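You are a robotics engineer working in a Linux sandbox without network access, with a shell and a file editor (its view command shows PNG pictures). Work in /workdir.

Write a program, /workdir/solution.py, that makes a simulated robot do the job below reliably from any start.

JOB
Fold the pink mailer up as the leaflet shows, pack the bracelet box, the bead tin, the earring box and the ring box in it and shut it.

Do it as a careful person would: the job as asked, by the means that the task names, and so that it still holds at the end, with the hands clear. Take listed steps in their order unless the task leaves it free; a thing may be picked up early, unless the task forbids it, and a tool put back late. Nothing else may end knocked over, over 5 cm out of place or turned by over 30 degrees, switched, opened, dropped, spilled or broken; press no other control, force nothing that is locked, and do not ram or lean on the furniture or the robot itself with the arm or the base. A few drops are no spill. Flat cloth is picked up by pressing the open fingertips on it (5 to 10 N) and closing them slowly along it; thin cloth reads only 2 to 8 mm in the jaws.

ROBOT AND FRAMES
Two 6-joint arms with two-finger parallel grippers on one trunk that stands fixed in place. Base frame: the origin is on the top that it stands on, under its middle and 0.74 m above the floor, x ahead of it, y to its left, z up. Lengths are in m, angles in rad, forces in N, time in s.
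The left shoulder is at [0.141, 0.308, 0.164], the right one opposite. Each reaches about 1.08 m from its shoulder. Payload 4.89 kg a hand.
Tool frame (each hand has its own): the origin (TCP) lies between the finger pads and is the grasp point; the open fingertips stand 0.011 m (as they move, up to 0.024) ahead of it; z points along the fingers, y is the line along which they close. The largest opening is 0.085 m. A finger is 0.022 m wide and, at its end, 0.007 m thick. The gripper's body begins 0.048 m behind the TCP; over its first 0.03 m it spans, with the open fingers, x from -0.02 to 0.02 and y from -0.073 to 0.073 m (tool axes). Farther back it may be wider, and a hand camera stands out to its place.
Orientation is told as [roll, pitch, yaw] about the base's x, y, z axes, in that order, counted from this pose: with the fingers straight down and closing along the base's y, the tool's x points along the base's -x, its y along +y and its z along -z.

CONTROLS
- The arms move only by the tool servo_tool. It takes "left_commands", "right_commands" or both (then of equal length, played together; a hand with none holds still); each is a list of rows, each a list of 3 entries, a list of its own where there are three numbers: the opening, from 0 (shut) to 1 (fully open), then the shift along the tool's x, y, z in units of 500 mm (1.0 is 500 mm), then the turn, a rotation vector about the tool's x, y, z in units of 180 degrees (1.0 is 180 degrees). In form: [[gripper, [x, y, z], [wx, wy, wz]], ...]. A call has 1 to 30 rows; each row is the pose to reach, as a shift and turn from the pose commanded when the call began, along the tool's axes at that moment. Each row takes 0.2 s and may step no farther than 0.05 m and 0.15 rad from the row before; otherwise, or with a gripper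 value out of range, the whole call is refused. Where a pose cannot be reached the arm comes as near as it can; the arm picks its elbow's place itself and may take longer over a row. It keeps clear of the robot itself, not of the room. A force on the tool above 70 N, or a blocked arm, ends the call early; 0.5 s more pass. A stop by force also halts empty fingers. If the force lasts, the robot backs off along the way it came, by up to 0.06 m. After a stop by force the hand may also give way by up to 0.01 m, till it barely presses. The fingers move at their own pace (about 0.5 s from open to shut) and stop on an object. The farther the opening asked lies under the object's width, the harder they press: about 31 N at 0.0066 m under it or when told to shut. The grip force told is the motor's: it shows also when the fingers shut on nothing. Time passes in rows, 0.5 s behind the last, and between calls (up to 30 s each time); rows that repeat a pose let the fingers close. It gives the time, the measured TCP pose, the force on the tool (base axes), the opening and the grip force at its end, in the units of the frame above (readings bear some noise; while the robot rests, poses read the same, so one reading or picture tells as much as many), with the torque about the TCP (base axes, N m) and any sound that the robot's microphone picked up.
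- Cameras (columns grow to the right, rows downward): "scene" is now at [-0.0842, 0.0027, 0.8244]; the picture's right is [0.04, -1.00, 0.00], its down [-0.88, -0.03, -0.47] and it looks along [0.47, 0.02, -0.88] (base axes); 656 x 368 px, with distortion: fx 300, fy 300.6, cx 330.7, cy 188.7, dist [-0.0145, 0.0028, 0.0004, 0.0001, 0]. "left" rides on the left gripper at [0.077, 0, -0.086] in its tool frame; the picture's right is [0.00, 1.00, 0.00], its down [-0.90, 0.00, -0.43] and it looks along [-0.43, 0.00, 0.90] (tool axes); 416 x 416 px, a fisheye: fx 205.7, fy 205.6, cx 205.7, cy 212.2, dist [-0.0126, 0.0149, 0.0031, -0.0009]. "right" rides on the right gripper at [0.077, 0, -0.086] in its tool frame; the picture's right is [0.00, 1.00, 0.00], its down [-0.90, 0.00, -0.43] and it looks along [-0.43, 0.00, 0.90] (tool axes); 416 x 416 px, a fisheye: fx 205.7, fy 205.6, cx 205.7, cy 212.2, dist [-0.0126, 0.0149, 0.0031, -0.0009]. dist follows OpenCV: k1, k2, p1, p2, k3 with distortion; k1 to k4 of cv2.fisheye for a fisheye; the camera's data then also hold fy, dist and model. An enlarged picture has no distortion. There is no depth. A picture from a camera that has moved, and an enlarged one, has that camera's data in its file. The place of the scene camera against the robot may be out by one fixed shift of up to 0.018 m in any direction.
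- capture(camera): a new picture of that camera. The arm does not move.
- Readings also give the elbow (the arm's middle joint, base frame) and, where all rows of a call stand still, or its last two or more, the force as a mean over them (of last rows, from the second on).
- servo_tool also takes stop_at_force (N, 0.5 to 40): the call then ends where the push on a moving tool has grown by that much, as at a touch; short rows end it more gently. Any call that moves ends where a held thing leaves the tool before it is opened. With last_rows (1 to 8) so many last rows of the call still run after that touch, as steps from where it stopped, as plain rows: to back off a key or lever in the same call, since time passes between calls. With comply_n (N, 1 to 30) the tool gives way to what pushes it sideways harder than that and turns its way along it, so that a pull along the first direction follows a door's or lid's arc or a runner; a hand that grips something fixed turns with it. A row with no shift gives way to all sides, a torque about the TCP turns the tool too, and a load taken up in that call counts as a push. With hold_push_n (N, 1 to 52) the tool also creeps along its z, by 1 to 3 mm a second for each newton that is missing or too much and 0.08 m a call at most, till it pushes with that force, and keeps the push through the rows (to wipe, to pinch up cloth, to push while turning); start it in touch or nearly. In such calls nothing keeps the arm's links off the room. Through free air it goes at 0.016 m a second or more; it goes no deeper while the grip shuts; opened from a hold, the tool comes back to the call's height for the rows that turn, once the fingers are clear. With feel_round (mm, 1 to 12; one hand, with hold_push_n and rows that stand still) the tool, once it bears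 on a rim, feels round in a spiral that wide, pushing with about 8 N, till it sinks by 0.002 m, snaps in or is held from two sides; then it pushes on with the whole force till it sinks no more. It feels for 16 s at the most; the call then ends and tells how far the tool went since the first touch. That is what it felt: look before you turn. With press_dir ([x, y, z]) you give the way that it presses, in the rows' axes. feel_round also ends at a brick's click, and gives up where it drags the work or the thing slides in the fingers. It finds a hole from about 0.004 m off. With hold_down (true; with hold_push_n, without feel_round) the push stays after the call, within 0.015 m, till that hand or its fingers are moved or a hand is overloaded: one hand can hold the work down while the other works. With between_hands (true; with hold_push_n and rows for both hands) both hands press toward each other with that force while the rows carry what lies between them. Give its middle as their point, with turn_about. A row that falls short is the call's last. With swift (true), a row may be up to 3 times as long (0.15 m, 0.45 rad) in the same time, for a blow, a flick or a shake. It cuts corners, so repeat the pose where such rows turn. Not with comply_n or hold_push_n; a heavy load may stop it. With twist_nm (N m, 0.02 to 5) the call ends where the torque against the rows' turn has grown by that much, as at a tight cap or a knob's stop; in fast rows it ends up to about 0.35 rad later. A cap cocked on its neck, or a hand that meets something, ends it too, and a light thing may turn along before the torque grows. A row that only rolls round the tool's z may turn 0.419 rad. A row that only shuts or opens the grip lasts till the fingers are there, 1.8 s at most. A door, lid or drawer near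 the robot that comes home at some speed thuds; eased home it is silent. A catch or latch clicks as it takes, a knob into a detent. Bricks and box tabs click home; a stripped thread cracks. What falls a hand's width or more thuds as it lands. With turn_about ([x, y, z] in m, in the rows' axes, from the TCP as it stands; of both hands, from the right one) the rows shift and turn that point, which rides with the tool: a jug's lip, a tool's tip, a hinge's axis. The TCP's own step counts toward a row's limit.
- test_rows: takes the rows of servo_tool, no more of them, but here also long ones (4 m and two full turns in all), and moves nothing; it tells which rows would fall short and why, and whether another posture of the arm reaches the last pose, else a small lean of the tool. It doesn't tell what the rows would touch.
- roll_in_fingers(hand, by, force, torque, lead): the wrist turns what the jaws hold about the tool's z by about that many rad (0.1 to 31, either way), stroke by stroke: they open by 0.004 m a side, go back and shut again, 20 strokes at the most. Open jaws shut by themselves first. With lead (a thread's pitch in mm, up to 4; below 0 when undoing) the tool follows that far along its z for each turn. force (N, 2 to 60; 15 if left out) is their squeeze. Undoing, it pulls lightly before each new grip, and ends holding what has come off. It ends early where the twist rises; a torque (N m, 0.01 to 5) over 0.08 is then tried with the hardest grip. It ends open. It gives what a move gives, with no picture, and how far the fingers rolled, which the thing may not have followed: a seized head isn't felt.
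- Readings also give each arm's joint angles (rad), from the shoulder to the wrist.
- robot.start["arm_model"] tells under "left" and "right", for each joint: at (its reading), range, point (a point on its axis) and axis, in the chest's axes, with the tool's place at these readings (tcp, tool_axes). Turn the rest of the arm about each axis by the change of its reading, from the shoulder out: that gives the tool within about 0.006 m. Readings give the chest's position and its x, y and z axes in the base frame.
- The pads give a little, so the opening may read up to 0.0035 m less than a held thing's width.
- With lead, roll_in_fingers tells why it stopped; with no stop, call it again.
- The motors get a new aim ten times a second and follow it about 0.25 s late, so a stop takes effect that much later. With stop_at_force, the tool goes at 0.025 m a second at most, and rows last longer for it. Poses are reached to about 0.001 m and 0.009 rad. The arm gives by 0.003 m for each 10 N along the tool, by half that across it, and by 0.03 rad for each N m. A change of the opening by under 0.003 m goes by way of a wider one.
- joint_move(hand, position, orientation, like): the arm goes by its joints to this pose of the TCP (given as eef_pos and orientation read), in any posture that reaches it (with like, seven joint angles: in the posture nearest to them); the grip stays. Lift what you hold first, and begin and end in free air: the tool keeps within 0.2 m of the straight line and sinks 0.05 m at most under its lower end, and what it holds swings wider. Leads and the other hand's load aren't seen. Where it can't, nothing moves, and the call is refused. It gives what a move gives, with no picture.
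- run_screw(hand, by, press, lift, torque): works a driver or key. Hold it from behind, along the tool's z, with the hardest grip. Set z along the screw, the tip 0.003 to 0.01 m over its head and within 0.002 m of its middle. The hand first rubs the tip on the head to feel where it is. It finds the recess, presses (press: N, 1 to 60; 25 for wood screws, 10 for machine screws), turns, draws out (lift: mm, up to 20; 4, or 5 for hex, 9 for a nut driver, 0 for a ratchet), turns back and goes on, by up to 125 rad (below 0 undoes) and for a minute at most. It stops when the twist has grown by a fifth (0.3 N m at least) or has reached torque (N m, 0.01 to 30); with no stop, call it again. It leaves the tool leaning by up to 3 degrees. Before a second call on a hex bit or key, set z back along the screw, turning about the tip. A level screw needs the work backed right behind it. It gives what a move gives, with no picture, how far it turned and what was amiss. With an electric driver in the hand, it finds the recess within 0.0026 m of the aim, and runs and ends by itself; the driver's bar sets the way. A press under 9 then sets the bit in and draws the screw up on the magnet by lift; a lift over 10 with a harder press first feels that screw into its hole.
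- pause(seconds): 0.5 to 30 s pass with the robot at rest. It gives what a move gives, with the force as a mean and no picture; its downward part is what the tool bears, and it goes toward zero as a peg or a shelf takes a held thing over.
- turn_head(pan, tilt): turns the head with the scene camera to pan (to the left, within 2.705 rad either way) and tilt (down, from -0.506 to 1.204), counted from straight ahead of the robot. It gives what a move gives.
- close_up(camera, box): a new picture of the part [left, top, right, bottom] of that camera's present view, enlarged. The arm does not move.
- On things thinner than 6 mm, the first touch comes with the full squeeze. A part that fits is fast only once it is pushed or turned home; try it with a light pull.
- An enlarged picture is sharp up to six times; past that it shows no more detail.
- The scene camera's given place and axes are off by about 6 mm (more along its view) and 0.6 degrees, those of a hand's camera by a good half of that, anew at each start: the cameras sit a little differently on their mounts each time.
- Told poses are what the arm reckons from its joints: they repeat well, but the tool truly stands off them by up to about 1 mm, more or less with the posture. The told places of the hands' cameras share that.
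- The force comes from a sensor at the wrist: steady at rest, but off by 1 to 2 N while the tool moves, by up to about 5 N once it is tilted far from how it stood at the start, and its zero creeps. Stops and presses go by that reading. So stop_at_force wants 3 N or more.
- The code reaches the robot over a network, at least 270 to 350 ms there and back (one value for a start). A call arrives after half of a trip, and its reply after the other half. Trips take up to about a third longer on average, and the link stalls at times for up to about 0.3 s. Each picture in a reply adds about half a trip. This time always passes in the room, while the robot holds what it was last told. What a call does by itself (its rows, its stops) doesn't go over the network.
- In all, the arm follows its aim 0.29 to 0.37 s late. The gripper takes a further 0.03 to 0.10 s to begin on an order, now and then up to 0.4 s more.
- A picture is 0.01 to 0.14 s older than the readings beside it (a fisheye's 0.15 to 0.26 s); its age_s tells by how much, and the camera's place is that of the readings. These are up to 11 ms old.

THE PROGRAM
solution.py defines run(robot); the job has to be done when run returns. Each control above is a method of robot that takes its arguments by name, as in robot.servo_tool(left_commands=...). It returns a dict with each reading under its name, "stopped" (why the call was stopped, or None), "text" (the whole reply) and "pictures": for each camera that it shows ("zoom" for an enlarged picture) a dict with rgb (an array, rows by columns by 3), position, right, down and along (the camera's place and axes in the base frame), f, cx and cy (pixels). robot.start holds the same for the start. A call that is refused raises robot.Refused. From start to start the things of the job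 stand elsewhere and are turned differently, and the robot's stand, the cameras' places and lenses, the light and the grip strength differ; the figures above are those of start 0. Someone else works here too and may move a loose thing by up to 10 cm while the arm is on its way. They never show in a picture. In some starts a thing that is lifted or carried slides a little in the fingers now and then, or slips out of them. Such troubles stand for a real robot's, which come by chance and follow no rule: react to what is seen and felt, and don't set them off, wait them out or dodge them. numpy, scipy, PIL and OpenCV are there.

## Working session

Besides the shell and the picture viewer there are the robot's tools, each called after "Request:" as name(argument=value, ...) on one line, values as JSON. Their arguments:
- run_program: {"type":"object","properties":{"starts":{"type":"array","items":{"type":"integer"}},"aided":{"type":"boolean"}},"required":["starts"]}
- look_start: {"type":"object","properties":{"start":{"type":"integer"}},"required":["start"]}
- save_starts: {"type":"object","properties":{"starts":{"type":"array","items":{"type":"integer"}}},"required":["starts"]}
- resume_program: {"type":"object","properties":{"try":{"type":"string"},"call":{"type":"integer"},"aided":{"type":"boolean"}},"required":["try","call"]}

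Start 0 reads:
clock: 0.0
left_eef_pos: [0.4608, 0.5433, 0.3075]
left_orientation: [0.0, 0.0, 0.0]
left_wrist_force: [0.0, 0.0, 0.0]
left_ft_torque: [0.0, 0.0, 0.0]
left_grip_width: 0.0853
left_grasp_force: 0.1
left_joint angles: [-0.623, -0.222, 0.0, 1.868, 1.646, 1.571, -0.623]
left_elbow: [-0.0117, 0.3599, 0.579]
right_eef_pos: [0.5613, -0.0211, 0.3221]
right_orientation: [-0.002, -0.004, 0.002]
right_wrist_force: [0.0, 0.0, 0.0]
right_ft_torque: [0.0, 0.0, 0.0]
right_grip_width: 0.0853
right_grasp_force: 0.1
right_joint angles: [0.463, 0.321, 0.0, 1.258, 1.581, 1.573, 0.461]
right_elbow: [0.1773, -0.3538, 0.5669]
chest position: [0.0, -0.0001, 0.164]
chest axes: [[1.0, 0.0, 0.0], [0.0, 1.0, 0.0], [0.0, 0.0, 1.0]]
head pan, tilt: [0.035, 1.079]
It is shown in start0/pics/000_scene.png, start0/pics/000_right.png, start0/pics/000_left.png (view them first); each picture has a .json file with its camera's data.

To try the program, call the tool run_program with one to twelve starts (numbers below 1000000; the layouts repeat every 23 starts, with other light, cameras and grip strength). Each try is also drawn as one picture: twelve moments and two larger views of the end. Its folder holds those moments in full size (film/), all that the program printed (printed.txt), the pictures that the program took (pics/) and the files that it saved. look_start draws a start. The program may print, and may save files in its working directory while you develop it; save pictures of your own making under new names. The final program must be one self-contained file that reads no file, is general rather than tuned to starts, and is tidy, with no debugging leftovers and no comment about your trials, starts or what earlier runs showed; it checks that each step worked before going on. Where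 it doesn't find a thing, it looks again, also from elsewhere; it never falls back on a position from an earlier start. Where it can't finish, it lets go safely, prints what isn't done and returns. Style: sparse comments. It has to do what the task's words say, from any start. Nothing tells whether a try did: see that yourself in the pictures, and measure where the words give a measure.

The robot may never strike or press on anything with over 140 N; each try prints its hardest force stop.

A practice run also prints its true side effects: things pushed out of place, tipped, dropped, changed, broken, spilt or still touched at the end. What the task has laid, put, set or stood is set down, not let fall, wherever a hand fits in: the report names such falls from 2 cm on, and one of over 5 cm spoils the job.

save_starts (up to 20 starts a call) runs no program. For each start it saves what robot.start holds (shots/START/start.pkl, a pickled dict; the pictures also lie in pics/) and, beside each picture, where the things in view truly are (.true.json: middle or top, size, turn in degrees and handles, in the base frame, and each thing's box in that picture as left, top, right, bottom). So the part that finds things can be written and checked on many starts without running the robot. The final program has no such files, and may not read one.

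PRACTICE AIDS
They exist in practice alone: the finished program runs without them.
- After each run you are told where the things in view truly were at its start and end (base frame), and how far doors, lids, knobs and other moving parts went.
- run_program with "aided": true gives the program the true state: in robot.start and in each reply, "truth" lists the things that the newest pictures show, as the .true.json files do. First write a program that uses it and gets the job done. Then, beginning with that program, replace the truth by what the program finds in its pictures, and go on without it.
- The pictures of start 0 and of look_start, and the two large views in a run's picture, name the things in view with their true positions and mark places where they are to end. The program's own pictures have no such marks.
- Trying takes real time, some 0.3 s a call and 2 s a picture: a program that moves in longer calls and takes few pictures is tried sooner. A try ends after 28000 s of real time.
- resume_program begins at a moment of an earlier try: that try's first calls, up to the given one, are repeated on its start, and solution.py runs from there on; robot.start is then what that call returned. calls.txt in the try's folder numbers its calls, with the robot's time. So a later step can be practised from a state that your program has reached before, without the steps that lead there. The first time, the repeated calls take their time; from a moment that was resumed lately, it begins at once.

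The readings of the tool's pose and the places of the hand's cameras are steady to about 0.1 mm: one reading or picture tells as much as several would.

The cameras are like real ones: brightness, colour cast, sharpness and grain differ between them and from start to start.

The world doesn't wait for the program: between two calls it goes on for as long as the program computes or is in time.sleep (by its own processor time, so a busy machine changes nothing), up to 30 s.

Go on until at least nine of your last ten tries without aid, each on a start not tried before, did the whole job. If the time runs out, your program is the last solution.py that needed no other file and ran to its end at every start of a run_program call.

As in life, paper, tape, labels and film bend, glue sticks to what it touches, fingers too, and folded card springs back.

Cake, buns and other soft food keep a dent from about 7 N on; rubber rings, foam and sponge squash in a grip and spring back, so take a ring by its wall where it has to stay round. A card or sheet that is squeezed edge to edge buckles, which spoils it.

```bash
cd /workdir; ls -laR . | head -50; cat start0/pics/*.json; nproc; free -g; python3 -V
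```

```text
.:
total 16
drwxr-xr-x  4 agent agent 4096 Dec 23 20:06 .
drwxr-xr-x 22 root  root  4096 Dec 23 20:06 ..
drwxr-xr-x  2 agent agent 4096 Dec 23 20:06 pics
drwxr-xr-x  3 agent agent 4096 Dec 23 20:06 start0

./pics:
total 8
drwxr-xr-x 2 agent agent 4096 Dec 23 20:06 .
drwxr-xr-x 4 agent agent 4096 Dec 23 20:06 ..

./start0:
total 12
drwxr-xr-x 3 agent agent 4096 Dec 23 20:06 .
drwxr-xr-x 4 agent agent 4096 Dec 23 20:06 ..
drwxr-xr-x 2 agent agent 4096 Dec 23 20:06 pics

./start0/pics:
total 848
drwxr-xr-x 2 agent agent   4096 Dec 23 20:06 .
drwxr-xr-x 3 agent agent   4096 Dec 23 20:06 ..
-rw-r--r-- 1 agent agent    271 Jan  1  1970 000_left.json
-rw-r--r-- 1 agent agent 270397 Jan  1  1970 000_left.png
-rw-r--r-- 1 agent agent    272 Jan  1  1970 000_right.json
-rw-r--r-- 1 agent agent 226411 Jan  1  1970 000_right.png
-rw-r--r-- 1 agent agent    276 Jan  1  1970 000_scene.json
-rw-r--r-- 1 agent agent 341292 Jan  1  1970 000_scene.png
{"position": [0.3842, 0.5438, 0.3933], "right": [0.0001, 1.0, 0.001], "down": [0.9022, -0.0005, 0.4313], "along": [0.4313, 0.0008, -0.9022], "f": 205.7, "cx": 205.7, "cy": 212.2, "fy": 205.6, "dist": [-0.0126, 0.0149, 0.0031, -0.0009], "model": "fisheye", "age_s": 0.189}{"position": [0.4836, -0.0206, 0.4085], "right": [-0.0015, 1.0, -0.0005], "down": [0.901, 0.0016, 0.4338], "along": [0.4338, 0.0003, -0.901], "f": 205.7, "cx": 205.7, "cy": 212.2, "fy": 205.6, "dist": [-0.0126, 0.0149, 0.0031, -0.0009], "model": "fisheye", "age_s": 0.227}{"position": [-0.0842, 0.0027, 0.8244], "right": [0.0354, -0.9994, 0.0], "down": [-0.8811, -0.0312, -0.472], "along": [0.4717, 0.0167, -0.8816], "f": 300.0, "cx": 330.7, "cy": 188.7, "fy": 300.6, "dist": [-0.0145, 0.0028, 0.0004, 0.0001, 0], "model": "radial", "age_s": 0.016}2
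               total        used        free      shared  buff/cache   available
Mem:               3           0           3           0           0           3
Swap:              0           0           0
Python 3.13.15
```

View /workdir/start0/pics/000_scene.png

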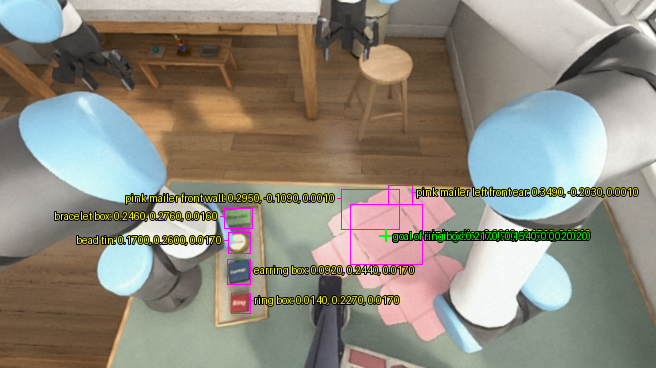

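View /workdir/start0/pics/000_right.png

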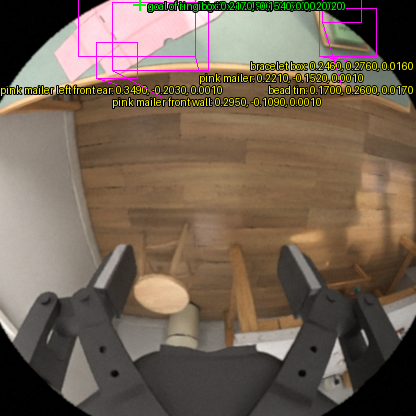

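View /workdir/start0/pics/000_left.png

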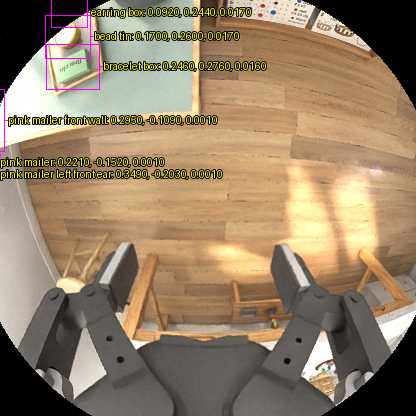

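Request:
save_starts(starts=[0,1,2,3,4,5,6,7,8,9,10,11,12,13,14,15,16,17,18,19])

```text
shots/0: start.pkl, pics/000_scene.true.json, pics/000_right.true.json, pics/000_left.true.json
shots/1: start.pkl, pics/000_scene.true.json, pics/000_right.true.json, pics/000_left.true.json
shots/2: start.pkl, pics/000_scene.true.json, pics/000_right.true.json, pics/000_left.true.json
shots/3: start.pkl, pics/000_scene.true.json, pics/000_right.true.json, pics/000_left.true.json
shots/4: start.pkl, pics/000_scene.true.json, pics/000_right.true.json, pics/000_left.true.json
shots/5: start.pkl, pics/000_scene.true.json, pics/000_right.true.json, pics/000_left.true.json
shots/6: start.pkl, pics/000_scene.true.json, pics/000_right.true.json, pics/000_left.true.json
shots/7: start.pkl, pics/000_scene.true.json, pics/000_right.true.json, pics/000_left.true.json
shots/8: start.pkl, pics/000_scene.true.json, pics/000_right.true.json, pics/000_left.true.json
shots/9: start.pkl, pics/000_scene.true.json, pics/000_right.true.json, pics/000_left.true.json
shots/10: start.pkl, pics/000_scene.true.json, pics/000_right.true.json, pics/000_left.true.json
shots/11: start.pkl, pics/000_scene.true.json, pics/000_right.true.json, pics/000_left.true.json
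shots/12: start.pkl, pics/000_scene.true.json, pics/000_right.true.json, pics/000_left.true.json
shots/13: start.pkl, pics/000_scene.true.json, pics/000_right.true.json, pics/000_left.true.json
shots/14: start.pkl, pics/000_scene.true.json, pics/000_right.true.json, pics/000_left.true.json
shots/15: start.pkl, pics/000_scene.true.json, pics/000_right.true.json, pics/000_left.true.json
shots/16: start.pkl, pics/000_scene.true.json, pics/000_right.true.json, pics/000_left.true.json
shots/17: start.pkl, pics/000_scene.true.json, pics/000_right.true.json, pics/000_left.true.json
shots/18: start.pkl, pics/000_scene.true.json, pics/000_right.true.json, pics/000_left.true.json
shots/19: start.pkl, pics/000_scene.true.json, pics/000_right.true.json, pics/000_left.true.json
```

Request:
save_starts(starts=[20,21,22])

```text
shots/20: start.pkl, pics/000_scene.true.json, pics/000_right.true.json, pics/000_left.true.json
shots/21: start.pkl, pics/000_scene.true.json, pics/000_right.true.json, pics/000_left.true.json
shots/22: start.pkl, pics/000_scene.true.json, pics/000_right.true.json, pics/000_left.true.json
```

```bash
cd /workdir; ls shots/0/pics; cat shots/0/pics/000_scene.true.json; echo; python3 -c "
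import pickle,numpy as np
s=pickle.load(open('shots/0/start.pkl','rb'))
for k,v in s.items():
    if k=='pictures':
        for c,p in v.items(): print(c,{a:(b if a!='rgb' else b.shape) for a,b in p.items()})
    else: print(k,':',v)
"; pip list 2>/dev/null
```

```text
000_left.json
000_left.png
000_left.true.json
000_right.json
000_right.png
000_right.true.json
000_scene.json
000_scene.png
000_scene.true.json
{"time_s": 0.0, "things": [{"name": "pink mailer", "centre": [0.221, -0.152, 0.001], "size": [0.171, 0.112, 0.002], "yaw": 120.0, "tilt": 0, "foot_top_z": [0.0, 0.002], "box": [350, 204, 422, 264]}, {"name": "bracelet box", "centre": [0.246, 0.276, 0.016], "size": [0.077, 0.047, 0.02], "yaw": -80.0, "tilt": 0, "foot_top_z": [0.006, 0.026], "box": [224, 208, 252, 228]}, {"name": "pink mailer inside", "top": [0.217, -0.154, 0.002], "size": [0.132, 0.086], "yaw": 120.0}, {"name": "bead tin", "centre": [0.17, 0.26, 0.017], "size": [0.056, 0.056, 0.022], "yaw": -83.0, "tilt": 0, "foot_top_z": [0.006, 0.028], "box": [228, 232, 250, 253]}, {"name": "earring box", "centre": [0.092, 0.244, 0.017], "size": [0.052, 0.052, 0.022], "yaw": -74.0, "tilt": 0, "foot_top_z": [0.006, 0.028], "box": [227, 259, 250, 284]}, {"name": "ring box", "centre": [0.014, 0.227, 0.017], "size": [0.042, 0.042, 0.021], "yaw": -82.0, "tilt": 0, "foot_top_z": [0.006, 0.027], "box": [231, 293, 250, 313]}, {"name": "pink mailer left front ear", "centre": [0.349, -0.203, 0.001], "handles": [[0.355, -0.221, 0.001]], "moves": "turns", "axis": [-0.86, -0.5, 0.0], "pivot": [0.338, -0.18, 0.001], "now": -0.0, "shut_open": [90.0, 0.0], "box": [388, 185, 412, 204]}, {"name": "pink mailer front wall", "centre": [0.295, -0.109, 0.001], "moves": "turns", "axis": [0.5, -0.86, 0.0], "pivot": [0.269, -0.124, 0.001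], "now": 0.0, "shut_open": [90.0, 0.0], "box": [341, 189, 399, 229]}]}
stopped : None
text : clock: 0.0
left_eef_pos: [0.4608, 0.5433, 0.3075]
left_orientation: [0.0, 0.0, 0.0]
left_wrist_force: [0.0, 0.0, 0.0]
left_ft_torque: [0.0, 0.0, 0.0]
left_grip_width: 0.0853
left_grasp_force: 0.1
left_joint angles: [-0.623, -0.222, 0.0, 1.868, 1.646, 1.571, -0.623]
left_elbow: [-0.0117, 0.3599, 0.579]
right_eef_pos: [0.5613, -0.0211, 0.3221]
right_orientation: [-0.002, -0.004, 0.002]
right_wrist_force: [0.0, 0.0, 0.0]
right_ft_torque: [0.0, 0.0, 0.0]
right_grip_width: 0.0853
right_grasp_force: 0.1
right_joint angles: [0.463, 0.321, 0.0, 1.258, 1.581, 1.573, 0.461]
right_elbow: [0.1773, -0.3538, 0.5669]
chest position: [0.0, -0.0001, 0.164]
chest axes: [[1.0, 0.0, 0.0], [0.0, 1.0, 0.0], [0.0, 0.0, 1.0]]
head pan, tilt: [0.035, 1.079]
clock : 0.0
left_eef_pos : [0.4608, 0.5433, 0.3075]
left_orientation : [0.0, 0.0, 0.0]
left_wrist_force : [0.0, 0.0, 0.0]
left_ft_torque : [0.0, 0.0, 0.0]
left_grip_width : 0.0853
left_grasp_force : 0.1
left_joint angles : [-0.623, -0.222, 0.0, 1.868, 1.646, 1.571, -0.623]
left_elbow : [-0.0117, 0.3599, 0.579]
right_eef_pos : [0.5613, -0.0211, 0.3221]
right_orientation : [-0.002, -0.004, 0.002]
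right_wrist_force : [0.0, 0.0, 0.0]
right_ft_torque : [0.0, 0.0, 0.0]
right_grip_width : 0.0853
right_grasp_force : 0.1
right_joint angles : [0.463, 0.321, 0.0, 1.258, 1.581, 1.573, 0.461]
right_elbow : [0.1773, -0.3538, 0.5669]
chest position : [0.0, -0.0001, 0.164]
chest axes : [[1.0, 0.0, 0.0], [0.0, 1.0, 0.0], [0.0, 0.0, 1.0]]
head pan, tilt : [0.035, 1.079]
scene {'position': array([-0.0842,  0.0027,  0.8244]), 'right': array([ 0.0354, -0.9994,  0.    ]), 'down': array([-0.8811, -0.0312, -0.472 ]), 'along': array([ 0.4717,  0.0167, -0.8816]), 'f': 300.0, 'cx': 330.7, 'cy': 188.7, 'fy': 300.6, 'dist': array([-0.0145,  0.0028,  0.0004,  0.0001,  0.    ]), 'model': 'radial', 'age_s': 0.016, 'rgb': (368, 656, 3)}
right {'position': array([ 0.4836, -0.0206,  0.4085]), 'right': array([-1.5e-03,  1.0e+00, -5.0e-04]), 'down': array([0.901 , 0.0016, 0.4338]), 'along': array([ 4.338e-01,  3.000e-04, -9.010e-01]), 'f': 205.7, 'cx': 205.7, 'cy': 212.2, 'fy': 205.6, 'dist': array([-0.0126,  0.0149,  0.0031, -0.0009]), 'model': 'fisheye', 'age_s': 0.227, 'rgb': (416, 416, 3)}
left {'position': array([0.3842, 0.5438, 0.3933]), 'right': array([1.e-04, 1.e+00, 1.e-03]), 'down': array([ 9.022e-01, -5.000e-04,  4.313e-01]), 'along': array([ 4.313e-01,  8.000e-04, -9.022e-01]), 'f': 205.7, 'cx': 205.7, 'cy': 212.2, 'fy': 205.6, 'dist': array([-0.0126,  0.0149,  0.0031, -0.0009]), 'model': 'fisheye', 'age_s': 0.189, 'rgb': (416, 416, 3)}
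arm_model : {'left': {'at': [-0.62343, -0.22183, 0.0, 1.86715, 1.6455, 1.57097, -0.62396], 'range': [[-2.96706, 2.96706], [-1.65806, 1.95477], [0.0, 0.0], [0.03491, 2.86234], [-1.15192, 4.76475], [-2.96706, 2.96706], [-3.05433, 3.05433]], 'point': [[0.06, 0.42, 0.0], [0.1406, 0.308, 0.0], [0.1406, 0.308, 0.0], [-0.0119, 0.3597, 0.4146], [0.3055, 0.5879, 0.3854], [0.3797, 0.4848, 0.3854], [0.4608, 0.5433, 0.2855]], 'axis': [[0.0, 0.0, -1.0], [-0.5839, 0.8118, 0.0], [0.0, 0.0, 0.0], [-0.5839, 0.8118, 0.0], [0.5839, -0.8118, 0.0], [0.8118, 0.5839, 0.0002], [0.0, -0.0003, 1.0]], 'slides': [False, False, False, False, False, False, False], 'tcp': [0.4608, 0.5433, 0.1434], 'tool_axes': [[-1.0, 0.0004, 0.0], [0.0004, 1.0, 0.0003], [0.0, 0.0003, -1.0]]}, 'right': {'at': [0.46216, 0.32132, 0.0, 1.25821, 1.58144, 1.57307, 0.46094], 'range': [[-2.96706, 2.96706], [-1.65806, 1.95477], [0.0, 0.0], [0.03491, 2.86234], [-1.15192, 4.76475], [-2.96706, 2.96706], [-3.05433, 3.05433]], 'point': [[0.06, -0.42, 0.0], [-0.0015, -0.2965, 0.0], [-0.0015, -0.2965, 0.0], [0.177, -0.3539, 0.4033], [0.5278, -0.1791, 0.3999], [0.4712, -0.0654, 0.3999], [0.561, -0.0209, 0.3001]], 'axis': [[0.0, 0.0, 1.0], [-0.4459, 0.8951, 0.0], [0.0, 0.0, 0.0], [-0.4459, 0.8951, 0.0], [0.4459, -0.8951, 0.0], [-0.8951, -0.4459, -0.002], [0.0028, -0.0011, -1.0]], 'slides': [False, False, False, False, False, False, False], 'tcp': [0.5614, -0.0211, 0.1581], 'tool_axes': [[-1.0, -0.0014, -0.0028], [-0.0013, 1.0, -0.0011], [0.0028, -0.0011, -1.0]]}}
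```

```bash
cd /workdir; python3 -c "
from PIL import Image
W=Image.new('RGB',(656*3,368*4))
for i in range(12):
    W.paste(Image.open(f'shots/{i}/pics/000_scene.png'),(656*(i%3),368*(i//3)))
W.save('m1.png')
W=Image.new('RGB',(656*3,368*4))
for i in range(12,23):
    W.paste(Image.open(f'shots/{i}/pics/000_scene.png'),(656*(i%3),368*((i-12)//3)))
W.save('m2.png')
"
```

```text
(no output)
```

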